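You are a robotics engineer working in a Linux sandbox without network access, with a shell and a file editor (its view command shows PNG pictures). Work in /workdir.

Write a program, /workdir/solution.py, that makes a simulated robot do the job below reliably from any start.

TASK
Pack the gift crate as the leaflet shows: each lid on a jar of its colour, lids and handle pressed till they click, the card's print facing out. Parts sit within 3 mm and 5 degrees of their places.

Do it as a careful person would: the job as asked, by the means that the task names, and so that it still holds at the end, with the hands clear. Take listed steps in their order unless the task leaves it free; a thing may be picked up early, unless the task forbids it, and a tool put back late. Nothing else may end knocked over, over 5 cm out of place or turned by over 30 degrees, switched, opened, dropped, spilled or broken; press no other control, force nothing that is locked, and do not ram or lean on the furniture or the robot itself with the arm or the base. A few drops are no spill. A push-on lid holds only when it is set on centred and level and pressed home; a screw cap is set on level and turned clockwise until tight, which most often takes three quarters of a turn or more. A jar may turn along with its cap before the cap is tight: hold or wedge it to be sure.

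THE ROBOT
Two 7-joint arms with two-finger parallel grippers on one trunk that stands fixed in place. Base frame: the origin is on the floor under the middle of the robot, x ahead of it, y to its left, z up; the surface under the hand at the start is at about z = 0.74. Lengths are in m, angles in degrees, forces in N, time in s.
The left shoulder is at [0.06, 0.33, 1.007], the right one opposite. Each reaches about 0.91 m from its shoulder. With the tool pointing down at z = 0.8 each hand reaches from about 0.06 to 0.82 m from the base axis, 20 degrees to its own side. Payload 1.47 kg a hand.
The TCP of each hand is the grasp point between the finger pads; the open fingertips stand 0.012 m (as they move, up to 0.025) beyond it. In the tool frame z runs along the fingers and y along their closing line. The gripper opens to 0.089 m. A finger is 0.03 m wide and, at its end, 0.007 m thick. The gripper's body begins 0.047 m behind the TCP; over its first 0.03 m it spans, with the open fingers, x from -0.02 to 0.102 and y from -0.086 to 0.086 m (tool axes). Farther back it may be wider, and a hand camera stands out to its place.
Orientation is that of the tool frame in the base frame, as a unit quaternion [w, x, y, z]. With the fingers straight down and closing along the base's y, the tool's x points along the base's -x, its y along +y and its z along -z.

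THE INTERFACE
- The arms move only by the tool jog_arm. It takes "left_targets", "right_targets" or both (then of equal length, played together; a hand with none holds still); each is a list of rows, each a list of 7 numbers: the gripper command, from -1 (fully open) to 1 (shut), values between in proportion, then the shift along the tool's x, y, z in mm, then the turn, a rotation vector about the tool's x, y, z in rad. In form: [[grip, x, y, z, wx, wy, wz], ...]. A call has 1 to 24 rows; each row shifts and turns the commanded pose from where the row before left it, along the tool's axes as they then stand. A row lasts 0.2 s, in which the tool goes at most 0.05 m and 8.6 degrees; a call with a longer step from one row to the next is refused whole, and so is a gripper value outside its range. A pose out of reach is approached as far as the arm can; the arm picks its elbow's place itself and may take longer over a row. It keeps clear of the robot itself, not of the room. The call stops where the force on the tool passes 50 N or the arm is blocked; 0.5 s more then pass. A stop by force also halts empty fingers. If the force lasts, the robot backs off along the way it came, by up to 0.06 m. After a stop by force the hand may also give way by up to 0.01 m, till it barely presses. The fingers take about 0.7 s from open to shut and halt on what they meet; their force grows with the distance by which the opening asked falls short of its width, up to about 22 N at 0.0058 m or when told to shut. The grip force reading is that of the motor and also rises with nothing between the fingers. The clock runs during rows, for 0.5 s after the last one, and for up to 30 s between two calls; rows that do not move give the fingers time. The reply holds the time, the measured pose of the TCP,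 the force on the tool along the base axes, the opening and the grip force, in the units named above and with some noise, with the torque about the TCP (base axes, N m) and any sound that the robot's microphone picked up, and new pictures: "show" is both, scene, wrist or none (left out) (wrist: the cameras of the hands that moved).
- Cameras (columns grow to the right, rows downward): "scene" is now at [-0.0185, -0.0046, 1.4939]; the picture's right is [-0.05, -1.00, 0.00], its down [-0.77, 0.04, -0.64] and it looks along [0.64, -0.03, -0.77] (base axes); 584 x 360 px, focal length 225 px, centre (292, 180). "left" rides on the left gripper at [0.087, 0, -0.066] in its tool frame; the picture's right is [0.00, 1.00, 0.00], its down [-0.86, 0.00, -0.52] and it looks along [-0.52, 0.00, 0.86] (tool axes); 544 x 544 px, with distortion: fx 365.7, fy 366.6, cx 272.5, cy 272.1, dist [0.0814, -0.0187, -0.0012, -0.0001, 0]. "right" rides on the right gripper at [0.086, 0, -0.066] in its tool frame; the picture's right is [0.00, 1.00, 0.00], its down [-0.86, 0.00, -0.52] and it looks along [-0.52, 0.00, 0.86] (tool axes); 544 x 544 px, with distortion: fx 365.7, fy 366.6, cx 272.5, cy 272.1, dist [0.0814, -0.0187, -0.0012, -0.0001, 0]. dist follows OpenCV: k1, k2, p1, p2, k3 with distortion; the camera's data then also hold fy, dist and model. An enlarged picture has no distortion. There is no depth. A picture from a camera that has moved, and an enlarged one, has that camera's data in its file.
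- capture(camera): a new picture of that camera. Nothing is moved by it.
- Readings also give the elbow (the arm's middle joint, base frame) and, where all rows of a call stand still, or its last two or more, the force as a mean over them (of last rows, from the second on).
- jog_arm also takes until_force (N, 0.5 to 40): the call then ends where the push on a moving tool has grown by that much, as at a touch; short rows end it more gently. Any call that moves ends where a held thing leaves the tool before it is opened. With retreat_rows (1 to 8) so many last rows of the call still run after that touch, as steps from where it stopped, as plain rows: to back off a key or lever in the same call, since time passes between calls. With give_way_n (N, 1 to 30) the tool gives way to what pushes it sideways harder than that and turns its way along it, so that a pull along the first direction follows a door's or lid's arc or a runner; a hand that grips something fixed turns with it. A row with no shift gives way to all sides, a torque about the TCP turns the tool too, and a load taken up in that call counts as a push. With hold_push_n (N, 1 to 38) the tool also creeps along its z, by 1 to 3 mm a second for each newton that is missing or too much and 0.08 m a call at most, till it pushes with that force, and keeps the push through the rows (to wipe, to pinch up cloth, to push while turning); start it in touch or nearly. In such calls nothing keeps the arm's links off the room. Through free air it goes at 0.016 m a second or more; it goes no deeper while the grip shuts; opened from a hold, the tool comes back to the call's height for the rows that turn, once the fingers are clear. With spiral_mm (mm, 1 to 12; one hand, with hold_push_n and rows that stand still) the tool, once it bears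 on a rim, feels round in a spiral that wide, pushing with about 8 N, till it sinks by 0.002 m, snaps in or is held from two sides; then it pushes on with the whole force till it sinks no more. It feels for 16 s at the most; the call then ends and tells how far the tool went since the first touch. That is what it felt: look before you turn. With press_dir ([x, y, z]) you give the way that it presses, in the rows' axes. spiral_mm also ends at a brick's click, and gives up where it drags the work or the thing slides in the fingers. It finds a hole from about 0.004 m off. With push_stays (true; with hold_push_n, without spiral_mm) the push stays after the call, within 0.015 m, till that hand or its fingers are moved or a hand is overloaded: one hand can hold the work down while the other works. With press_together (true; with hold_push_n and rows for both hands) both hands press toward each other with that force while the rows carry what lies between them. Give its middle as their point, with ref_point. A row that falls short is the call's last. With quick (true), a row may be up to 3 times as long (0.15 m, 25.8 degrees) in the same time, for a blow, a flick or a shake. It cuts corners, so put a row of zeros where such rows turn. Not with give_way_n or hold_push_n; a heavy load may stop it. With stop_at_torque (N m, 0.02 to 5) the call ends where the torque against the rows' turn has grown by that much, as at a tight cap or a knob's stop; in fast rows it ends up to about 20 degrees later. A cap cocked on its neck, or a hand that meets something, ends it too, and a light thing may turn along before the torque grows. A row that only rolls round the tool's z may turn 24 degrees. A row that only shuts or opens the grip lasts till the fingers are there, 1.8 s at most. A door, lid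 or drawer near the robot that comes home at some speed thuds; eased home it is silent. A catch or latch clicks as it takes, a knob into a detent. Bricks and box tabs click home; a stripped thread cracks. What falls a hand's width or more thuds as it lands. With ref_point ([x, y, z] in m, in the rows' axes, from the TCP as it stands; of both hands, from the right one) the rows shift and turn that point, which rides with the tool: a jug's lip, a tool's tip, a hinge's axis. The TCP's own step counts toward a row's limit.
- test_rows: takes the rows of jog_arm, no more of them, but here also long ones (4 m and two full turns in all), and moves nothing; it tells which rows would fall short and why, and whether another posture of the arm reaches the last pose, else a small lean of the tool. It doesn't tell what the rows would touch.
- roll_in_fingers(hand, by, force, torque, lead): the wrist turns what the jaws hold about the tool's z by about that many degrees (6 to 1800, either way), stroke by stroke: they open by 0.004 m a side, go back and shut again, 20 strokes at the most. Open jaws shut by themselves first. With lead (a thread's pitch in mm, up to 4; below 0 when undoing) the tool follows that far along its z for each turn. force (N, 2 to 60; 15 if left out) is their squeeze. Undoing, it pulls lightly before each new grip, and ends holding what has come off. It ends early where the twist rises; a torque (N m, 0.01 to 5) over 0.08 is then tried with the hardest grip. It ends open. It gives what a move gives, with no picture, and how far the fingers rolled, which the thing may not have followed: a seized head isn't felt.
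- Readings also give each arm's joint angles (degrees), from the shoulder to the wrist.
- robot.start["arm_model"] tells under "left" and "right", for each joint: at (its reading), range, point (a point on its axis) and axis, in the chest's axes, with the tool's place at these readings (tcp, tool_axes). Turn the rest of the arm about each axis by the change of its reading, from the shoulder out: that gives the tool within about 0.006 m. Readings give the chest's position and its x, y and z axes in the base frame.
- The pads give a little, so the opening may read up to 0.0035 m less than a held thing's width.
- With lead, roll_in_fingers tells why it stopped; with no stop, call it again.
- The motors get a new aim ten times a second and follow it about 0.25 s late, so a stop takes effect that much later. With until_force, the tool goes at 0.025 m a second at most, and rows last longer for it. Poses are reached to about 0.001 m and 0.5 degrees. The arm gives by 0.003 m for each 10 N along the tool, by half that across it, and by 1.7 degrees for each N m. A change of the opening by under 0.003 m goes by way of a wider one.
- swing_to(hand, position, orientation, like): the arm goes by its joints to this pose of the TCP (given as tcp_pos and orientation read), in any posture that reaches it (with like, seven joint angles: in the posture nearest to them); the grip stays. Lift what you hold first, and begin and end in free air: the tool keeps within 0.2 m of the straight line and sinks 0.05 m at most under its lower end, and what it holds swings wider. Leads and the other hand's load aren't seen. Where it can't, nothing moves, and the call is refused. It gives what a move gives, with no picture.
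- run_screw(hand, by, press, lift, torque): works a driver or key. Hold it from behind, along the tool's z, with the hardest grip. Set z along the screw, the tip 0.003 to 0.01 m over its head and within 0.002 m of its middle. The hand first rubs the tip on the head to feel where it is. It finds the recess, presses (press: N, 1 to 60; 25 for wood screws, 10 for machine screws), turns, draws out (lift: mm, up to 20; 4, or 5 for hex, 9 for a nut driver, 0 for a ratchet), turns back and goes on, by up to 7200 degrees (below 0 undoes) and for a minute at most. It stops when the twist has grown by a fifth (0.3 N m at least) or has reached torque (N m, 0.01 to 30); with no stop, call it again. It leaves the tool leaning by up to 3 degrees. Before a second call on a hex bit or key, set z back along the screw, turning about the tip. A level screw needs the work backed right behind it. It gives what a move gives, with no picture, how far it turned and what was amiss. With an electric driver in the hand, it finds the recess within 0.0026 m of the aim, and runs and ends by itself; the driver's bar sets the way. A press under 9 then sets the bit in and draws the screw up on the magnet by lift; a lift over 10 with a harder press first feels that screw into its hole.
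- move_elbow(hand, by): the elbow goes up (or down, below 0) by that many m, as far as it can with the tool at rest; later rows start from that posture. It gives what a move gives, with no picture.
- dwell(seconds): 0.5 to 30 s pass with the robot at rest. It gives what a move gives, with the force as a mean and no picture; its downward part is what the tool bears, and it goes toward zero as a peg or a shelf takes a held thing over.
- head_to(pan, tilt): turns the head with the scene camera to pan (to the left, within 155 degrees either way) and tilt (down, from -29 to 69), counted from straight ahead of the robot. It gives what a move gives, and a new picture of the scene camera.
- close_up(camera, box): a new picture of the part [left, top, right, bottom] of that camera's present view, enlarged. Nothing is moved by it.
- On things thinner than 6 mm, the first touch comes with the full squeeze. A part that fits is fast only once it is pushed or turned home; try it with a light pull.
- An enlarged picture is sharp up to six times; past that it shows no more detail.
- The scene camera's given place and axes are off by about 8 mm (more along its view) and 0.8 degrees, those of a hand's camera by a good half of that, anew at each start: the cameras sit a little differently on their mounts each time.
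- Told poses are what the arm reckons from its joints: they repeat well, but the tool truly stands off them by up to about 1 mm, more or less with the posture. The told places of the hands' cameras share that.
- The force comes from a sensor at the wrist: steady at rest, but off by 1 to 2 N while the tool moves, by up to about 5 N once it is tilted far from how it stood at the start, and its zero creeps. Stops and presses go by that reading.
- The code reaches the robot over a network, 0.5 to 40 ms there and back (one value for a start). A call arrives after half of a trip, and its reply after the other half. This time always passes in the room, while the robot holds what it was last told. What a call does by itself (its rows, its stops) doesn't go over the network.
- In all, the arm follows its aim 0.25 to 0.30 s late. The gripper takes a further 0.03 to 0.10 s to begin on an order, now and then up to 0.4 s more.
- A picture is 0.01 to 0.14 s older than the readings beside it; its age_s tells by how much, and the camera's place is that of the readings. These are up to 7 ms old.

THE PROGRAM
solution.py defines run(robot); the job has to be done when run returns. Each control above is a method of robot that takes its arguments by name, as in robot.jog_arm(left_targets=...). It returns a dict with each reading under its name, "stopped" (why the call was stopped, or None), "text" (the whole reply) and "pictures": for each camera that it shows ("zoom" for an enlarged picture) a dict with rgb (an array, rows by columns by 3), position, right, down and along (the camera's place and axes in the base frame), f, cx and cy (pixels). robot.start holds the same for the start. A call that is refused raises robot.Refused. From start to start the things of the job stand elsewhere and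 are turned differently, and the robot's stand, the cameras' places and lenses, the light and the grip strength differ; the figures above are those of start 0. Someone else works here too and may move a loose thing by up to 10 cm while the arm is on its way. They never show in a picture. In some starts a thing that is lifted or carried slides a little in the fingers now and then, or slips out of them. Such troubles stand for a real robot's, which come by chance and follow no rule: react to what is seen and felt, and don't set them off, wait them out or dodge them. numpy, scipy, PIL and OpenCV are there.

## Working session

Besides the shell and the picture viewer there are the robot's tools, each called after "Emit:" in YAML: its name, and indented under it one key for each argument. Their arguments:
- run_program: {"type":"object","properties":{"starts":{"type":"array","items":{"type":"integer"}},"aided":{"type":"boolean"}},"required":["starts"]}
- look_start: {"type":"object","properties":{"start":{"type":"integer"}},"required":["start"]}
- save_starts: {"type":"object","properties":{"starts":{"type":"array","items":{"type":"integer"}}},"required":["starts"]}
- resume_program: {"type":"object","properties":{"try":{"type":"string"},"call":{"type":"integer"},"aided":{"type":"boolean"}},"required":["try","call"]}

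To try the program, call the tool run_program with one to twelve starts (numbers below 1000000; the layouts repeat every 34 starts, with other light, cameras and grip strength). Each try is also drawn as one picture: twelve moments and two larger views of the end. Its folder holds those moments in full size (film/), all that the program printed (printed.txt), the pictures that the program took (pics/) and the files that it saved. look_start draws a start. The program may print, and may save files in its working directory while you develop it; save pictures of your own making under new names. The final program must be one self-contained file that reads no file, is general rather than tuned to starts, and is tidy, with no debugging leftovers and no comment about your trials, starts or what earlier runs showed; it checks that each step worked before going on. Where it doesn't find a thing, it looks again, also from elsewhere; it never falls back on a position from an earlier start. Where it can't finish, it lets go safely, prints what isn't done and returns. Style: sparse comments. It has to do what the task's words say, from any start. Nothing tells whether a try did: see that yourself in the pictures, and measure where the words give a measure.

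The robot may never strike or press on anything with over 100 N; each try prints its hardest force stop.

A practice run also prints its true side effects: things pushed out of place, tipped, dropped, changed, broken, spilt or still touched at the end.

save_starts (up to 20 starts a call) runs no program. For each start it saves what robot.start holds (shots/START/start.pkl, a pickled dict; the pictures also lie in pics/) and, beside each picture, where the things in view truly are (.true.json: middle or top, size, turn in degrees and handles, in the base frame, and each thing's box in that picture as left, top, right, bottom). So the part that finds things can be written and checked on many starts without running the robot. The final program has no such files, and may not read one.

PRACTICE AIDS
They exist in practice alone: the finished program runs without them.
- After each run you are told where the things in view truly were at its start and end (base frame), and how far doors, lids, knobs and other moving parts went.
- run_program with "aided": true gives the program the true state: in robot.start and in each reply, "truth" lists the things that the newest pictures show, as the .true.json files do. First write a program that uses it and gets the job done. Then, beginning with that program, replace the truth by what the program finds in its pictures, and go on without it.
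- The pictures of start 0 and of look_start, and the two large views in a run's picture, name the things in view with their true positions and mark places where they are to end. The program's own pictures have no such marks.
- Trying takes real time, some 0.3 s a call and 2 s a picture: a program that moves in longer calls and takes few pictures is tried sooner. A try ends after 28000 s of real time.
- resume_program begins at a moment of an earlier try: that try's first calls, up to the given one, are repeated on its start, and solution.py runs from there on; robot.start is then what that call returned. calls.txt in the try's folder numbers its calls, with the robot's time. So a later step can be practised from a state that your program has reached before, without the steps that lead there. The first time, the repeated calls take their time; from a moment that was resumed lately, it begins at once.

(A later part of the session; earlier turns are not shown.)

```bash
cd /workdir/dev; cat p7_plan.py p8_bench.py
```

```text
# ---------------------------------------------------------------- ways to hold the parts

@dataclass(eq=False)
class Grip:
    """The tool's pose in a part's axes, the width between the pads, and how much the grip is disliked."""
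    pose: np.ndarray
    width: float
    cost: float = 0.0
    gentle: bool = False
    slack: float = 0.016

    @property
    def approach(self):
        return self.width + self.slack

    @property
    def release(self):
        return self.width + (0.009 if self.width > 0.01 else 0.007)

    def at(self, T):
        return replace(self, pose=T @ self.pose)


@dataclass
class Handling:
    grips: list
    rescue: list        # grips for a part that has fallen over
    spins: tuple        # turns about its upright that leave the part the same
    rise_out: float     # straight lift out of its spot
    rise_in: float      # straight descent into its place
    entry: float        # height over its place at which it first meets it
    caught: float       # height under which it has surely gone in
    touch: float = LIGHT_TOUCH
    press: tuple = ()
    clicks: bool = False
    leans: tuple = (0,)


def grip_at(point, inset, width, tilt, yaw=0):
    """The tool's pose with the point (mm) between the pads, inset mm behind their tips."""
    return tool_pose(np.divide(point, 1000), yaw, tilt) @ shift(z=inset / 1000 - fingertip(width))


def low_grip(x, height, width, tilt, yaw=0):
    """The tool's pose with the pads' lowest corner at that height."""
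    slant = np.radians(abs(tilt))
    from_corner = min(15, 2.5 / max(np.sin(slant), 0.01))
    pose = grip_at((x, 0, height + from_corner * np.sin(slant)), 0, width, tilt, yaw)
    return pose @ shift(x=np.sign(tilt) * (15 - from_corner) / 1000)


def edge_grips(height, width, offsets, yaws=(0,)):
    return [Grip(grip_at((k * offset, 0, height), 0, width, tilt, yaw), width, (tilt / 14) ** 2 + cost)
            for offset, cost in offsets for k in BOTH[:1 + (offset > 0)] for tilt in span(30, 10) for yaw in yaws]


def flat_grips(shape, offsets, gentle=False):
    """Grips on a plate or bar that stands on its head, and from edge to edge on one that lies on its side."""
    body = shape.solids[0]
    upright = edge_grips(1000 * (body.pose[2, 3] + body.half[2]) - 14, 2 * body.half[1], [(x, DETOUR) for x in offsets], HALF_TURNS)
    grips = [grip.at(body.pose @ turn("y", 180) @ inverse(body.pose)) for grip in upright if shape is not HANDLE]
    for face, yaw, offset, tilt in itertools.product(BOTH, HALF_TURNS, sorted({*offsets, *(-x for x in offsets)}), (0, 10, -10, 20, -20)):
        lying = body.pose @ turn("x", 90 * face) @ shift(z=-body.half[1])
        pose = lying @ low_grip(offset, max(0.5, 1000 * body.half[1] - 5), 2 * body.half[2], tilt, yaw)
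        grips.append(Grip(pose, 2 * body.half[2], DETOUR + (tilt / 8) ** 2, gentle, 0.011))
    return grips


def jar_grips(height, tilts):
    return [Grip(grip_at((0, 0, height), 11, 0.0515, k * tilt), 0.0515, min(tilt / 10, 6) ** 2) for tilt in tilts for k in BOTH]


def lid_grips(tilts, cost=0):
    return [Grip(low_grip(0, 1.7, 0.0525, k * tilt), 0.0525, cost + (tilt / 8) ** 2) for tilt in tilts for k in BOTH]


DETOUR = 9
HALF_TURNS, ANY_SPIN = (0, 180), tuple(np.arange(0, 360, 7.5))
TILTS = range(0, 50, 7)
LEANS = (0, 3.5, -3.5, 7, -7)
FEELERS = ((0, 0), (0, 0), (1.5, 0), (-1.5, 0), (0, 1.5), (0, -1.5), (3, 0), (-3, 0))
UPSIDE_DOWN = shift(z=0.012) @ turn("x", 180)
HANDLING = {
    LONG: Handling(edge_grips(24, 0.004, ((12, 0), (55, 2))), flat_grips(LONG, (0, 15, 50, 62, 74)), HALF_TURNS,
                   rise_out=0.02, rise_in=0.05, entry=0.041, caught=0.025, touch=4, press=(7,), leans=LEANS),
    SHORT: Handling(edge_grips(24, 0.004, ((26, 0), (38, 1))), flat_grips(SHORT, (0, 20, 35, 48)), HALF_TURNS,
                    rise_out=0.02, rise_in=0.05, entry=0.041, caught=0.018, touch=4, press=(7,), leans=LEANS),
    CARD: Handling(edge_grips(48, 0.003, ((0, 0), (32, 0.5)), HALF_TURNS), flat_grips(CARD, (0, 15, 28), True), (0,),
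                   rise_out=0.02, rise_in=0.06, entry=0.008, caught=0.005, leans=LEANS),
    HANDLE: Handling(edge_grips(100, 0.018, ((0, 0), (55, 3))), flat_grips(HANDLE, (0, 50)), HALF_TURNS,
                     rise_out=0.03, rise_in=0.06, entry=0.032, caught=0.022, touch=8, press=(12, 20, 28), clicks=True),
    JAR: Handling(jar_grips(61, TILTS), jar_grips(50, (45, 55, 65)) + jar_grips(22, (80, 90, 105, 120, 135)), ANY_SPIN,
                  rise_out=0.04, rise_in=0.095, entry=0.041, caught=0.012),
    LID: Handling(lid_grips(TILTS), [grip.at(UPSIDE_DOWN) for grip in lid_grips(TILTS[:5], DETOUR)], ANY_SPIN,
                  rise_out=0.012, rise_in=0.03, entry=0.009, caught=0.005, press=(8, 12), clicks=True)}


# ---------------------------------------------------------------- planning

NO_WAY = np.inf, None
CRUISE = TABLE + 0.12
MEETING = shift(0.44, 0, 1.02)


@dataclass
class Pick:
    arm: Arm
    grip: Grip
    pose: np.ndarray


def slant(T):
    """The fingers' angle from straight down."""
    return np.degrees(np.arccos(np.clip(-T[2, 2], -1, 1)))


def strain(arm, T, rise=0.0, spare=0.005):
    """How near a pose, and the way straight up from it, come to the arm's limits."""
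    stretch, roll = arm.posture(T)
    stretch = max(stretch, arm.posture(shift(z=rise) @ T)[0])
    if not (STRETCH[0] < stretch < STRETCH[1] - spare and abs(roll) < ROLL_LIMIT - 2000 * spare):
        return np.inf
    return max(0, stretch - 0.615) / 0.015 + (roll / 130) ** 4 + abs(roll - arm.posture(arm.aim)[1]) / 300


def easiest(arm, poses, rise, points, solids, spare=0.005):
    """Of tool poses with their costs, the one that is best in reach and has the clearest way down to it."""
    best = NO_WAY
    for cost, T in sorted(((cost + strain(arm, T, rise, spare), T) for cost, T in poses), key=lambda option: option[0]):
        room = 0.012 * (apply(T, points[points[:, 2] < -0.045])[:, 2].min() > TABLE + 0.01)
        for lift in np.arange(0, 0.13, 0.02):
            if room < 0.0015 or cost + 0.012 / room - 1 >= best[0]:
                break
            room = clearance(apply(arm.drawn_in(shift(z=lift) @ T), points), solids, room)
        else:
            if room >= 0.0015:
                best = min(best, (cost + 0.012 / room - 1, T), key=lambda option: option[0])
    return best


def above(solids, part):
    """The solids that stand higher than a part's underside and near it."""
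    near = np.array([*part.pose[:2, 3], part.foot]) + [[-0.35, -0.35, 0.001], [0.35, 0.35, 1]]
    return [s for s in solids if (s.bounds[1] > near[0]).all() and (s.bounds[0] < near[1]).all()]


def taking(arm, part, grip, solids):
    way, pivot = HANDLING[part.shape], shift(z=grip.pose[2, 3] - 0.018)
    poses = [(abs(lean) / 2, part.pose @ turn("z", spin) @ pivot @ turn("x", lean) @ inverse(pivot) @ grip.pose)
             for spin in way.spins for lean in (way.leans if part.upright else (0,))]
    points = hand_points(grip.approach if part.place is None else grip.release, grip.width)
    if part.astray:
        poses = [(cost + (slant(T) / 10) ** 2 + (T[2, 1] / 0.15) ** 2, T) for cost, T in poses
                 if slant(T) < 55 and apply(T, points)[:, 2].min() > part.foot - 0.0005]
    return easiest(arm, poses, way.rise_out, points, above(solids, part))


def putting(arm, shape, pose, grip, solids, spare=0.005):
    way = HANDLING[shape]
    poses = [(0, pose @ turn("z", spin) @ grip.pose) for spin in way.spins if slant(pose @ grip.pose) < 70]
    points = hand_points(grip.release, grip.width)
    return easiest(arm, poses, way.rise_in, points, above(solids, Part(shape, pose)), spare)


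def endings_of(arm, shape, goal, solids):
    """The cost of setting a part on its place with each of its grips."""
    return {grip: grip.cost + putting(arm, shape, goal, grip, solids)[0] for grip in HANDLING[shape].grips if grip.cost < DETOUR}


def meeting(giver, taker, given, taken):
    """Cost and pose of a part between the hands, such that each wrist is on its own side."""
    wrists = [apply(grip.pose, (0, 0, -0.247)) for grip in (given, taken)]
    y = unit(wrists[0] - wrists[1]) * giver.sign
    x = unit(np.cross(y, given.pose[:3, 1] if abs(y @ given.pose[:3, 1]) < 0.5 else given.pose[:3, 0]))
    axes = frame((given.pose[:3, 3] + taken.pose[:3, 3]) / 2, np.c_[x, y, np.cross(x, y)])
    options = [NO_WAY]
    for pose in (MEETING @ turn("y", angle) @ inverse(axes) for angle in range(0, 360, 15)):
        hands = [(giver, pose @ given.pose), (taker, pose @ taken.pose)]
        if all(slant(T) < 100 for _, T in hands):
            options.append((sum(strain(arm, T) + (slant(T) / 90) ** 2 + abs(T[0, 2] - 0.2) for arm, T in hands), pose))
    return min(options, key=lambda option: option[0])


def handover(giver, taker, shape, grip, endings):
    """Cost, the part's pose and the taker's grip for passing a part from hand to hand."""
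    way, best = HANDLING[shape], NO_WAY
    hand = hand_solids(grip.pose, grip.approach) + hand_solids(grip.pose, grip.width)
    for other, cost in sorted(((g, min(cost, g.cost + 3 * DETOUR)) for g, cost in endings.items()), key=lambda e: e[1]):
        for taken in (other.at(turn("z", spin)) for spin in way.spins if spin % 90 == 0 and cost < best[0]):
            points = apply(taken.pose, hand_points(taken.approach, taken.width))
            room = min(clearance(points, hand), clearance(points[np.linalg.norm(points, axis=1) > 0.17], hand, 0.09) / 3)
            if room > 0.006 and cost + 0.03 / room < best[0]:
                effort, pose = meeting(giver, taker, grip, taken)
                best = min(best, (cost + 0.03 / room + effort, (pose, taken)), key=lambda option: option[0])
    return best


def can_stop_over(shape, grip):
    return bool(shape.side) and slant(grip.pose) < 70


def plan_pick(arms, part, goal, solids):
    """The way to take a part that gets it to the goal most easily, with its cost."""
    way, best = HANDLING[part.shape], NO_WAY
    endings = {arm: endings_of(arm, part.shape, goal, solids) for arm in arms}
    last = min(cost for arm in arms for cost in endings[arm].values())
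    for direct in (True, False):
        for (arm, other), grip in itertools.product((arms, arms[::-1]), way.grips + way.rescue * part.astray):
            rest = endings[arm].get(grip, np.inf) if direct else grip.cost + DETOUR + last
            if rest < best[0]:
                cost, T = taking(arm, part, grip, solids)
                if not direct and not can_stop_over(part.shape, grip) and cost + rest < best[0]:
                    rest += handover(arm, other, part.shape, grip, endings[other])[0] - last
                if cost + rest < best[0]:
                    best = cost + rest, Pick(arm, grip, T)
    return best


def plan_drag(arms, part, solids):
    """The arm, its pose on top of the part, and the way that gives the part more room and brings it nearer."""
    body, skin, points = part.solids[0], apply(part.pose, part.shape.skin), hand_points(0)
    line = body.pose[:3, 3] + np.outer(np.arange(0, 0.07, 0.0005), (0, 0, 1))
    top = line[body.distance(line) <= 0][-1]
    walls = [s for s in solids if s.bounds[1][2] > skin[:, 2].max() + 0.003]
    poses = [(tilt / 20, frame(top) @ low_grip(0, 0, 0, k * tilt, yaw))
             for yaw in range(0, 360, 30) for tilt in (0, 15, 30, 45) for k in BOTH]

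    def merit(option):
        arm, way = option
        far = max(0, np.linalg.norm((top + way - arm.shoulder)[:2]) - 0.62)
        return max(clearance(skin + way, above(solids, part)), 0) - far

    ways = [apply(turn("z", angle), (length, 0, 0)) for angle in range(0, 360, 15) for length in (0.025, 0.04)]
    ways = [way for way in ways if all(clearance(skin + f * way, walls) > min(0, clearance(skin, walls)) for f in (0.3, 0.6, 1))]
    for arm, way in sorted(itertools.product(arms, ways), key=merit, reverse=True):
        reached = [(cost, T) for cost, T in poses if strain(arm, frame(way) @ T) < np.inf]
        T = easiest(arm, reached, 0.01, points, solids + [s.at(frame(-way)) for s in walls])[1]
        if T is not None:
            return arm, T, way
    return None


def free_spots(arm, toward, solids):
    """Poses on the table where the load can be put down, with their costs; roomy ones on the way come first."""
    shape = arm.load.shape
    spots = np.stack(np.meshgrid(np.arange(0.32, 0.66, 0.02), np.arange(-0.44, 0.38, 0.02), [TABLE]), -1).reshape(-1, 3)
    ends = span(shape.solids[0].half[0] - 0.02, 0.02)[:, None, None] * [1, 0, 0] + [0, 0, 0.01]
    room = np.min([s.distance(spots + ends).min(0) for s in solids], axis=0)
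    merit = np.minimum(room, 0.09) - 0.1 * np.linalg.norm(spots - (toward[:3, 3] + arm.shoulder) / 2, axis=1)
    for i in [i for i in np.argsort(-merit) if room[i] > 0.045][:120:4]:
        cost = putting(arm, shape, frame(spots[i]), arm.grip, solids)[0]
        if cost < 2 * DETOUR:
            yield cost, frame(spots[i])


def plan_stopover(arms, arm, goal, solids):
    """A free spot from where the load goes most easily to the goal."""
    best = NO_WAY
    for cost, T in free_spots(arm, goal, solids):
        if cost < best[0]:
            cost += plan_pick(arms, Part(arm.load.shape, T), goal, solids)[0]
            best = min(best, (cost, T), key=lambda option: option[0])
        if best[0] < DETOUR:
            break
    if best[1] is None:
        raise Trouble(f"there is no room to put the {arm.load} down")
    return best[1]


def threading(arm, T):
    """Poses that slide the card down the crate's wall into its holder, one corner first; T is the last of all."""
    along_toward_up_tilt = ((-3, -2.5, 41, 5), (-3, -2.5, 19, 5), (-3, 1.5, 18, 5), (-3, 1.5, 10, 5),
                            (1.8, 1.2, 10, 5), (1.8, 1, 9.5, 2.5), (1.8, 0.8, 9, 0), (0, 0, 7, 0))
    home, grip = T @ inverse(arm.grip.pose), arm.grip.pose
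    ways = [[home @ frame(np.array([k * (40 + u), v, z]) / 1000) @ turn("y", k * tilt) @ shift(-0.04 * k) @ grip
             for u, v, z, tilt in along_toward_up_tilt] for k in BOTH]
    return min(ways, key=lambda poses: arm.posture(poses[0])[0])


def hover(arm, T, solids):
    """The lowest pose over T from which the hand can travel."""
    points = arm.points
    for lift in max(0, CRUISE - apply(T, points)[:, 2].min()) + np.arange(0, 0.25, 0.015):
        pose = arm.drawn_in(shift(z=lift) @ T)
        if clearance(apply(pose, points), solids) > 0.02:
            return pose
    raise Trouble("there is no room for the hand")


def route(arm, goal, solids):
    """Poses up, across and down to the goal; the wrist turns the way round that its last joint allows."""
    def across(a, b, extra, step):
        return [arm.drawn_in(T) for T in between(a, b, extra, step)]

    def jump(extra):
        return np.abs(np.diff([arm.posture(T)[1] for T in [arm.aim] + across(arm.aim, goal, extra, 0.045)])).max()

    extra, points = min((0, 360, -360), key=lambda extra: (jump(extra) > 90, abs(extra))), arm.points
    for floor in min(arm.aim[2, 3], goal[2, 3]) + np.arange(0, 0.3, 0.02):
        a, b = (arm.drawn_in(shift(z=max(0, floor - T[2, 3])) @ T) for T in (arm.aim, goal))
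        if all(clearance(apply(T, points), solids, 0.02) > 0.018 for T in across(a, b, extra, 0.015)[1:]):
            return between(arm.aim, a) + across(a, b, extra, 0.045) + between(b, goal)
    raise Trouble("there is no free way for the hand")


def gaze(arm, target, yaw, tilt, distance):
    """The tool's pose with its camera aimed at the target."""
    mount = arm.camera.mount
    return tool_pose(target, yaw, tilt) @ frame(rotation=mount[:3, :3]) @ shift(z=-distance) @ inverse(mount)


def viewpoint(arm, target, roll, distance, solids):
    """A tool pose from which the hand's camera looks at the target; with roll 0 it is on the far side."""
    x, y, _ = target - arm.shoulder
    yaw = np.degrees(np.arctan2(y, x)) + arm.sign * (180 - roll)
    poses = [hover(arm, gaze(arm, target, yaw, tilt, distance), solids) for tilt in (0, 10, -10, 20, -20, 30, -30, 40, 50, 60)]

    def squint(T):
        x, y, z = apply(inverse(T @ arm.camera.mount), target)
        return max(np.hypot(x, y) / z, 0.1) + (abs(arm.posture(T)[1]) > ROLL_LIMIT - 10)

    return min(poses, key=squint)


# ---------------------------------------------------------------- what is known of the table

KIT = {(LONG, ""): 1, (SHORT, ""): 2, (HANDLE, ""): 1, (CARD, ""): 1, **dict.fromkeys(itertools.product((JAR, LID), COLOURS), 2)}


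def level(T, z=TABLE):
    return shift(T[0, 3], T[1, 3], z) @ turn("z", heading(T))


class Bench:
    """The things on the table. A part in the crate has a place there and moves with it."""

    def __init__(self, arms):
        self.arms, self.crate = arms, None
        self.furniture, self.trays, self.parts = [], [], []

    def solids(self, *without):
        return [s for thing in self.things + self.trays + self.furniture[1:] if thing not in without for s in thing.solids]

    @property
    def things(self):
        """What can hide a part or be mistaken for it."""
        return [self.crate, *self.furniture[:1], *self.parts]

    def screens(self, *without):
        return [s for thing in self.things if thing not in without for s in thing.solids]

    def ground(self, T):
        on_tray = any((np.abs(apply(inverse(t.pose), T[:3, 3])[:2]) < t.shape.solids[0].half[:2]).all() for t in self.trays)
        return level(T, TABLE + TRAY_FLOOR * on_tray)

    def loose(self, *shapes):
        return [p for p in self.parts if p.place is None and p.shape in shapes]

    @property
    def standing(self):
        return [p for p in self.loose(JAR, LID) if not p.astray]

    def move_crate(self, pose):
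        self.crate.pose = pose
        for part in self.parts:
            if part.place is not None:
                part.pose = pose @ part.place

    @property
    def packed(self):
        return [p for p in self.parts if p.place is not None]

    def crate_shape(self):
        """The crate with what is in it; the lids help to find it where they hide its rim."""
        lines = CRATE.lines + [moved(p.place, LID.lines[0][::2]) for p in self.packed if p.shape is LID]
        return Shape("packed crate", CRATE.solids + [s for p in self.packed for s in p.shape.at(p.place)], lines)

    def find_crate(self, view):
        """Finds the crate anywhere in a picture from the head, up to half a turn."""
        guesses = patches(view, view.masks["wood"], 0.03, (0.105, 0.073), range(0, 180, 6), 2)
        found = [locate(CRATE, T, [view], (), 0.02, 8, freedom((10, 10, 8), (0.5, 0.5, 10))) for T in guesses]
        T, share = max(found, key=lambda f: f[1], default=(None, 0))
        if share < 0.6:
            raise Trouble("the crate was not found")
        self.crate = Part(CRATE, level(T))

    def follow_crate(self, view):
        """Follows the crate in a picture from the head if it has been moved further than a hand's camera searches."""
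        shape, pose = self.crate_shape(), self.crate.pose
        near = locate(shape, pose, [view], self.screens(self.crate, *self.packed), 0.008, 2)
        T, share = locate(shape, pose, [view], (), 0.12, 40) if near[1] < 0.7 else near
        if share > near[1] and np.greater(apart(T, pose), (0.012, 3)).any():
            self.move_crate(T)

    def find_furniture(self, view):
        T = fit(LEAFLET, search(LEAFLET, shift(0.82, -0.05, TABLE), [view], (), 0.12, 0.25, 0, span(4, 2))[0], [view])[0]
        self.furniture = [Part(LEAFLET, T), Part(WALL, frame(T[:3, 3]))]
        guesses = patches(view, view.masks["blue"], 0.008, (0.14, 0.125), range(-45, 46, 5), 3)
        found = sorted((locate(TRAY, T, [view], (), 0.008, 5) for T in guesses), key=lambda f: -f[1])[:2]
        if len(found) < 2 or found[1][1] < 0.3:
            raise Trouble("the trays were not found")
        self.trays = [Part(shape, T) for shape, (T, _) in zip(TRAYS, sorted(found, key=lambda f: -f[0][1, 3]))]

    def find_clipped(self, tray, clips, view=None):
        """Lists the parts that stand in a tray's clips; with a view, only those that it bears out."""
        self.parts = [p for p in self.parts if p.shape not in dict(clips)]
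        if view:
            solids, lines = [s for shape, T in clips for s in shape.at(T)], [moved(T, np.vstack(shape.lines)) for shape, T in clips]
            tray.pose = locate(Shape("clipped parts", solids, lines), tray.pose, [view], self.screens(), 0.03, 2)[0]
        self.parts += [Part(shape, tray.pose @ T, clipped=True) for shape, T in clips
                       if not view or brownness(shape, tray.pose @ T, view) > 0.2]

    def keep(self, sightings):
        """Makes the likeliest sightings the list of standing jars and lids."""
        self.parts = [p for p in self.parts if p not in self.standing]
        for part in sorted(sightings, key=lambda p: -p.quality):
            if self.lacks(part.shape, part.colour) and all(gap(part, p) > 0.045 for p in self.loose(JAR, LID)):
                same = [p for p in sightings if str(p) == str(part) and gap(part, p) < 0.025]
                self.parts.append(replace(min(same, key=lambda p: p.blur / p.quality), quality=part.quality))

    def update(self, view):
        """Follows loose jars and lids that have been moved into the view."""
        for seen in spot(view, self.screens(*self.standing), self.ground):
            known = min(self.standing, key=lambda p: gap(p, seen), default=None)
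            if known and gap(known, seen) < 0.012:
                known.pose = seen.pose if seen.blur < known.blur and str(seen) == str(known) else known.pose
            elif seen.quality > 0.6:
                twins = [p for p in self.standing if str(p) == str(seen) and gap(p, seen) < 0.12]
                gone = [p for p in twins if paint_score(p.shape, p.colour, p.pose, view, self.screens(p), 0.006)[1] < 0.4]
                if gone:
                    min(gone, key=lambda p: gap(p, seen)).pose = seen.pose
                    note("moved", seen, seen.pose[:2, 3] * 1000)

    def clues(self, shape, colour, views, lost):
        """Where a missing part may lie: where one like it was lost, or where its colour shows without a reason."""
        poses = [p.pose for p in lost[::-1] if p.shape is shape and p.colour == colour][:1]
        for view in views:
            stray = stray_colour(view, coats(shape, colour)[0][1], self.things) > 0
            for T in patches(view, stray, 0.015, (0.02, 0.02), count=1, least=0.3):
                if all(apart(T, U)[0] > 0.15 for U in poses):
                    poses.append(T)
        return poses[:4]

    def add_found(self, part):
        grounded = self.ground(part.pose)
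        part.astray = not (part.shape.side and part.pose[2, 2] > 0.994 and abs(part.pose[2, 3] - grounded[2, 3]) < 0.003)
        part.pose = part.pose if part.astray else grounded
        self.parts.append(part)

    def lacks(self, shape, colour=""):
        known = self.parts + [arm.load for arm in self.arms if arm.load]
        return sum(p.shape is shape and p.colour == colour for p in known) < KIT[shape, colour]

    def missing(self):
        return [kind for kind in KIT if self.lacks(*kind)]
```

```bash
cd /workdir/dev; cat p3_view.py p4_shape.py
```

```text
# ---------------------------------------------------------------- pictures

class Camera:
    """mount is its told pose in the tool's axes; error is how it truly sits from there."""

    def __init__(self, name, mount=None):
        self.name, self.mount = name, mount
        self.play = freedom((4, 4, 8), 0.5) if mount is None else freedom((3, 3, 6), 0.35)
        self.error = np.zeros(6)
        self.white = None


def told_pose(picture):
    u, _, v = np.linalg.svd(np.array([picture["right"], picture["down"], picture["along"]]).T)
    return frame(picture["position"], u @ v)


def white_of(rgb):
    """The colour of the table and the wall: the commonest tint among the brighter pixels."""
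    pixels = rgb[::4, ::4].reshape(-1, 3) + 1
    pixels = pixels[(pixels.min(1) > np.percentile(pixels.min(1), 60)) & (pixels.max(1) < 250)]
    tint = pixels / pixels.mean(1, keepdims=True)
    return np.median(tint[np.ptp(tint, axis=1) <= np.median(np.ptp(tint, axis=1)) + 0.1], axis=0)


class View:
    """One picture, with the robot's own parts that may stand in its way."""

    def __init__(self, camera, picture, body=(), tool=None):
        self.camera, self.body, self.tool = camera, list(body), tool
        self.told = told_pose(picture) if tool is None else tool @ camera.mount
        self.focal = float(picture["f"]), float(picture.get("fy", picture["f"]))
        self.centre = float(picture["cx"]), float(picture["cy"])
        self.lens = [float(k) for k in picture.get("dist", np.zeros(5))]
        self.rgb = picture["rgb"].astype(np.float32)
        self.size = np.array(self.rgb.shape[1::-1], np.int32)
        if camera.white is None:
            camera.white = white_of(self.rgb)
        self.smooth = cv2.GaussianBlur(np.sqrt(self.rgb + 8) * 16, (0, 0), 0.7)

    @property
    def pose(self):
        return self.told @ twist(self.camera.error)

    @property
    def eye(self):
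        return self.pose[:3, 3]

    def unhidden(self, T):
        """This view without the robot's parts, in other axes."""
        view = copy.copy(self)
        view.told, view.body = T @ self.told, []
        return view

    def project(self, points):
        back = inverse(self.pose).astype(points.dtype)
        x, y, z = np.moveaxis(points @ back[:3, :3].T + back[:3, 3], -1, 0)
        x, y = (np.clip(a / np.maximum(z, 1e-3), -1.4, 1.4) for a in (x, y))
        (k1, k2, p1, p2), (fx, fy), (cx, cy) = self.lens[:4], self.focal, self.centre
        r2 = x * x + y * y
        scale = 1 + r2 * (k1 + k2 * r2) + 2 * (p2 * x + p1 * y)
        return np.stack([(x * scale + p2 * r2) * fx + cx, (y * scale + p1 * r2) * fy + cy], -1)

    def pixels(self, points):
        uv = np.clip((self.project(points) + 0.5).astype(np.int32), 0, self.size - 1)
        return uv[..., 0], uv[..., 1]

    def pixel_size(self, point):
        return np.linalg.norm(point - self.eye) / self.focal[0]

    def shows(self, points, solids=(), grow=0.001, anywhere=False):
        """Which points the solids leave in sight; with anywhere, the frame and the robot don't count."""
        uv, eye = self.project(points), self.eye
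        seen = ((uv > 4) & (uv < self.size - 5)).all(-1) | anywhere
        for group, margin in (([] if anywhere else self.body, 0.002), (solids, grow)):
            for s in group:
                if seen.any() and s.may_hide(eye, points[seen]):
                    seen[seen] = ~s.hides(eye, points[seen], margin)
        return seen

    @cached_property
    def masks(self):
        balanced = cv2.GaussianBlur(self.rgb, (0, 0), 0.7) / self.camera.white.astype(np.float32)
        hue, saturation, value = np.moveaxis(cv2.cvtColor(balanced, cv2.COLOR_RGB2HSV), 2, 0)
        glare, shade = value > 1.2 * np.median(value), value < 0.6 * np.median(value)

        def within(low, high, least, most=1.0):
            return ((hue - low) % 360 < high - low) & (saturation > least) & (saturation <= most)

        return {"red": within(-20, np.where(shade, 22, 16), np.where(glare, 0.2, 0.45)),
                "green": within(117, 168, np.where(glare, 0.16, 0.3)),
                "yellow": within(40, 66, np.where(glare, 0.25, 0.62)), "blue": within(185, 232, 0.42),
                "wood": within(26, 75, 0.3, 0.7), "sticks": within(14, 48, 0.3), "brown": within(-5, 33, np.where(glare, 0.1, 0.2)),
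                "lettered": cv2.GaussianBlur(self.strokes, (0, 0), 6) > 0.25}

    @cached_property
    def strokes(self):
        """1 on fine dark lines, as of lettering, and 0 elsewhere."""
        grey = np.log(self.smooth[..., 1])
        fine, broad = (cv2.morphologyEx(grey, cv2.MORPH_BLACKHAT, np.ones((size, size))) for size in (5, 15))
        return ((fine > 0.025) & (fine > 0.4 * broad)).astype(np.float32)

    def covered(self, solids):
        """The pixels that the solids take up."""
        mask = np.zeros(self.rgb.shape[:2], np.uint8)
        for s in solids:
            points = s.skin(0.012)
            points = points[apply(inverse(self.pose), points)[:, 2] > 0.02]
            if len(points):
                cv2.fillConvexPoly(mask, cv2.convexHull(np.rint(self.project(points)).astype(np.int32)), 1)
        return cv2.dilate(mask, np.ones((3, 3))) > 0

    def read(self, image, points):
        u, v = self.pixels(points)
        return image[v, u]

    def coloured(self, colour, points):
        return self.read(self.masks[colour], points)

    def normals(self, points, tangents):
        return unit(self.project(points + 1e-4 * tangents) - self.project(points))[:, ::-1] * [1, -1]

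    @cached_property
    def edges(self):
        """How much of an edge each pixel is, from 0 to 1, for eight directions."""
        gx, gy = (cv2.Sobel(self.smooth, -1, *d) / 8 for d in ((1, 0), (0, 1)))
        across = np.stack([np.linalg.norm(gx * np.cos(a) + gy * np.sin(a), axis=2)
                           for a in np.arange(8, dtype=np.float32) * np.float32(np.pi / 8)], -1)
        strength = np.maximum(across - np.roll(across, 4, -1), 0)
        return cv2.GaussianBlur(strength / (strength + 5), (0, 0), 0.8)

    def nearest_edges(self, points, tangents, white, reach):
        """For each point of an outline: whether an edge (or a white line) runs near it, its pixel and its normal."""
        uv, n = self.project(points), self.normals(points, tangents)
        steps = span(reach + 2.5, 0.5)
        profile = 0
        for k in (-2, -1, 0, 1, 2):
            at = (uv[:, None] + steps[:, None] * n[:, None] + k * n[:, None, ::-1] * [1, -1]).astype(np.float32)
            profile = profile + cv2.remap(self.smooth, at[..., 0], at[..., 1], cv2.INTER_CUBIC) / 5
        slope, blue = np.linalg.norm(profile[:, 5:-3] - profile[:, 3:-5], axis=2), profile[..., 2]
        ridge = blue[:, 4:-4] - 0.5 * (blue[:, 8:] + blue[:, :-8]) - 0.25 * np.abs(blue[:, 8:] - blue[:, :-8])
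        strength = np.where(white[:, None], ridge, slope)
        a, b, c, steps = strength[:, :-2], strength[:, 1:-1], strength[:, 2:], steps[5:-5]
        peaks = np.where((b >= a) & (b > c), b * np.exp(-0.5 * (steps / reach) ** 2), 0)
        best = np.arange(len(uv)), peaks.argmax(1)
        offset = steps[best[1]] + 0.25 * (a - c)[best] / np.minimum((a - 2 * b + c)[best], -1e-6)
        return peaks[best] > 2.5, uv + offset[:, None] * n, n


# ---------------------------------------------------------------- the things of the job

def polyline(*corners, spacing=4.0, facing=(0, 0, 0)):
    """Rows of point, direction, facing and whiteness along lines between corners given in mm."""
    out = []
    for a, b in zip(np.array(corners[:-1], float), np.array(corners[1:], float)):
        length = np.linalg.norm(b - a)
        at = np.linspace(2, length - 2, int(round(length / spacing))) if length > 8 else length * np.array([0.4, 0.6])
        out += [np.r_[(a + s * (b - a) / length) / 1000, (b - a) / length, facing, 0] for s in at]
    return np.array(out)


def rectangle(x, y, z, spacing=4.0):
    (x0, x1), (y0, y1) = [(-e, e) if np.isscalar(e) else e for e in (x, y)]
    return polyline((x0, y0, z), (x1, y0, z), (x1, y1, z), (x0, y1, z), (x0, y0, z), spacing=spacing)


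def circle(radius, z, facing=0, count=48, white=False):
    """facing: 1 for a line that shows on the side toward the eye, -1 on the other side."""
    a = np.arange(count) * 2 * np.pi / count
    out, along = np.c_[np.cos(a), np.sin(a), 0 * a], np.c_[-np.sin(a), np.cos(a), 0 * a]
    return np.c_[(out * radius + [0, 0, z]) / 1000, along, out * facing + [0, 0, 0.3 * (facing < 0)], 0 * a + white]


def plate(half, thickness, height, bevel=0):
    """The edges of an upright plate."""
    x, y, top = half - bevel, thickness / 2, height - bevel
    lines = [polyline((-x, k * y, height), (x, k * y, height), spacing=5) for k in (1, -1)]
    lines += [polyline((-x, k * y, 0), (x, k * y, 0), spacing=5, facing=(0, k, 0)) for k in (1, -1)]
    lines += [polyline((j * half, k * y, top), (j * half, k * y, bevel), spacing=2.5) for j in (1, -1) for k in (1, -1)]
    return lines + [polyline((j * x, -y, height), (j * x, y, height)) for j in (1, -1)]


def slot(x, mouth, end):
    """The edges of a slot in a divider, on both its faces."""
    return [polyline((x - 2.3, y, mouth), (x - 2.3, y, end), (x + 2.3, y, end), (x + 2.3, y, mouth), spacing=1.5,
                     facing=(0, y / 4, 0)) for y in (2, -2)]


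def moved(T, lines):
    return np.c_[apply(T, lines[:, :3]), lines[:, 3:6] @ T[:3, :3].T, lines[:, 6:9] @ T[:3, :3].T, lines[:, 9]]


def facing(lines, eye, least=0.15):
    return lines[~lines[:, 6:9].any(1) | ((unit(eye - lines[:, :3]) * lines[:, 6:9]).sum(1) > least)]


@dataclass(eq=False)
class Shape:
    """Origin in the middle of the underside, x along the length, z up."""
    name: str
    solids: list
    lines: list
    marks: list = None      # lines that tell which way up it is
    opaque: list = None
    side: tuple = None      # radius and heights of a round part's wall
    paint: list = None      # rings that show its colour
    bare: list = None       # rings that do not

    def at(self, T):
        return [s.at(T) for s in self.solids]

    @cached_property
    def skin(self):
        return np.vstack([s.skin(0.008) for s in self.solids])

    @cached_property
    def middle(self):
        return (self.skin.min(0) + self.skin.max(0)) / 2

    @cached_property
    def flips(self):
        """No turn, and half turns about the three axes through the middle."""
        return [np.eye(4)] + [frame(self.middle) @ turn(axis, 180) @ frame(-self.middle) for axis in "xyz"]

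    def visible(self, lines, T, view, others):
        lines = facing(np.vstack(lines), apply(inverse(T), view.eye))
        points = apply(T, lines[:, :3])
        own = [s.at(T) for s in self.opaque or self.solids]
        shown = view.shows(points, own, -0.0006, anywhere=True)
        return lines[shown & view.shows(points, others)], shown.sum()

    def outline(self, T, view, others=()):
        """The points, directions and whiteness, in the shape's axes, of the edges that the view can show."""
        lines = list(self.lines)
        if self.side:
            (radius, low, high), (x, y, _) = self.side, apply(inverse(T), view.eye) * 1000
            for k in (1, -1) if np.hypot(x, y) > 2 * radius else ():
                a = np.arctan2(y, x) + k * np.arccos(radius / np.hypot(x, y))
                lines.append(polyline(*[(radius * np.cos(a), radius * np.sin(a), z) for z in (low, high)], spacing=3))
        lines = self.visible(lines, T, view, others)[0]
        return lines[:, :3], lines[:, 3:6], lines[:, 9] > 0


class Turned:
    """A shape in other axes."""
    side = None

    def __init__(self, shape, pose):
        self.shape, self.pose, self.solids = shape, pose, shape.at(pose)

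    def outline(self, T, view, others=()):
        points, tangents, white = self.shape.outline(T @ self.pose, view, others)
        return apply(self.pose, points), tangents @ self.pose[:3, :3].T, white


BOTH = (1, -1)
LEANING = turn("y", -60)

CRATE = Shape(
    "crate",
    [block(100, 68, (0, 7)), block(46, (-77, -68), (0, 25))]
    + [s for k in BOTH for s in (block(100.5, (62 * k, 68.6 * k), (0, 48)), block((93.9 * k, 100.5 * k), 68, (0, 48)),
                                 block((100 * k, 113 * k), 16, (0, 47)))],
    [rectangle(100.5, 68.6, 48), rectangle(93.9, 62.0, 48)])
TRAY = Shape(
    "tray",
    [block(140, 125, (0, 4))] + [s for k in BOTH for s in (block(140, (119 * k, 125 * k), (0, 12)),
                                                           block((134 * k, 140 * k), 125, (0, 12)))],
    [polyline(*ends, spacing=8) for k in BOTH for ends in (((-128, 125 * k, 11), (128, 125 * k, 11)),
                                                           ((140 * k, -113, 11), (140 * k, 113, 11)))])
LEAFLET = Shape(
    "leaflet",
    [block((0, 297), 210, (-30, 0)).at(LEANING), block((90, 150), 210, (0, 150)), block((45, 150), 210, (0, 75))],
    [moved(LEANING, rectangle((1, 297), 210, 0, spacing=10))])
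WALL = Shape("wall", [block((190, 300), 1500, (0, 800))], [])
LONG = Shape("long divider", [block(93, 2, (0, 40))], plate(93, 4, 40, 2), marks=slot(32, 38, 20) + slot(-32, 38, 20))
SHORT = Shape("short divider", [block(61, 2, (0, 40))], plate(61, 4, 40, 2), marks=slot(0, 2, 20))
CARD = Shape("card", [block(40, 1.5, (0, 56))], plate(40, 3, 56))
HANDLE = Shape(
    "handle",
    [block(109, 9, (107, 119))] + [block((101.5 * k, 109.5 * k), 9, (0, 107)) for k in BOTH],
    [line for k in BOTH for line in (polyline((-108, 8.7 * k, 119), (108, 8.7 * k, 119), facing=(0, -k, 0.3)),
                                     polyline((-108, 8.7 * k, 107), (108, 8.7 * k, 107), facing=(0, k, 0)),
                                     polyline((108.5 * k, -8, 119), (108.5 * k, 8, 119), spacing=1.5))]
    + [polyline((u * j, 8.9 * k, 102), (u * j, 8.9 * k, 25), spacing=6) for u in (101.5, 109.5) for j in BOTH for k in BOTH])
JAR = Shape(
    "jar", [drum(26, (0, 73)), drum(23.5, (73, 85))],
    [circle(26.3, 47.3, 1, 96, white=True), circle(26.3, 11.4, 1, 32, white=True), circle(26.3, 50, -1, 40)],
    opaque=[drum(26, (8, 49)), drum(20, (49, 80))], side=(26.3, 8, 70),
    paint=[circle(26, z, 1, 36) for z in (16, 26, 42)], bare=[circle(26, 60, 1, 36), circle(29, -3, 1, 36)])
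STICKS = [circle(radius, 82, 0, 9) for radius in (5, 11)] + [circle(20, z, 1, 24) for z in (62, 74)]
LID = Shape(
    "lid", [drum(26.5, (0, 12))],
    [circle(25.5, 12, 1), circle(26.5, 0, 1), circle(26.5, 11, -1, 64), moved(turn("x", 180), circle(26.5, 0, -1))],
    marks=[moved(turn("x", 180), circle(23.8, 0, -1, 64))], side=(26.5, 1, 11),
    paint=[circle(radius, 12, 0, radius) for radius in (7, 15, 23)], bare=[circle(33, 12, -1, 36), circle(33, 0, 1, 36)])
PADS = Shape("fingertips", [], [polyline(*ends, spacing=1.5) for k in BOTH for ends in (
    ((12, 44.85 * k, 11.4), (-14, 44.85 * k, 11.4)), ((-15.6, 44.85 * k, 10), (-15.6, 44.85 * k, -17)),
    ((15, 51.9 * k, 12), (15, 51.9 * k, -4)), ((15, 44.4 * k, 10.3), (15, 52.9 * k, 10.3)))])

COLOURS = ("red", "green", "yellow")
ACROSS = turn("z", -90)
CLIPS = ([(LONG, shift(0.118, 0, 0.006) @ ACROSS), (SHORT, shift(0.081, 0, 0.006) @ ACROSS),
          (SHORT, shift(0.044, 0, 0.006) @ ACROSS)],
         [(HANDLE, shift(0, -0.088, 0.006)), (CARD, shift(0.122, 0.036, 0.006) @ ACROSS)])
TRAYS = [Shape("tray", TRAY.solids + clips, TRAY.lines) for clips in (
    [block(6, 4, (4, 18)).at(shift(x, y * k)) for x, y in ((0.118, 0.063), (0.081, 0.042), (0.044, 0.042)) for k in BOTH],
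    [block((99 * k, 115 * k), (-102, -74), (4, 28)) for k in BOTH] + [block((116, 128), (y - 4, y + 4), (4, 21)) for y in (12, 60)])]


@dataclass(eq=False)
class Part:
    shape: Shape
    pose: np.ndarray
    colour: str = ""
    quality: float = 1.0
    blur: float = 0.01
    place: np.ndarray = None    # its pose in the crate's axes, once it is packed
    clipped: bool = False
    astray: bool = False        # it has fallen, and may lie in any way

    def __str__(self):
        return f"{self.colour} {self.shape.name}".strip()

    @property
    def solids(self):
        return self.shape.at(self.pose)

    @property
    def upright(self):
        return self.pose[2, 2] > 0.997

    @property
    def middle(self):
        return apply(self.pose, self.shape.middle)

    @property
    def foot(self):
        return apply(self.pose, self.shape.skin)[:, 2].min()
```

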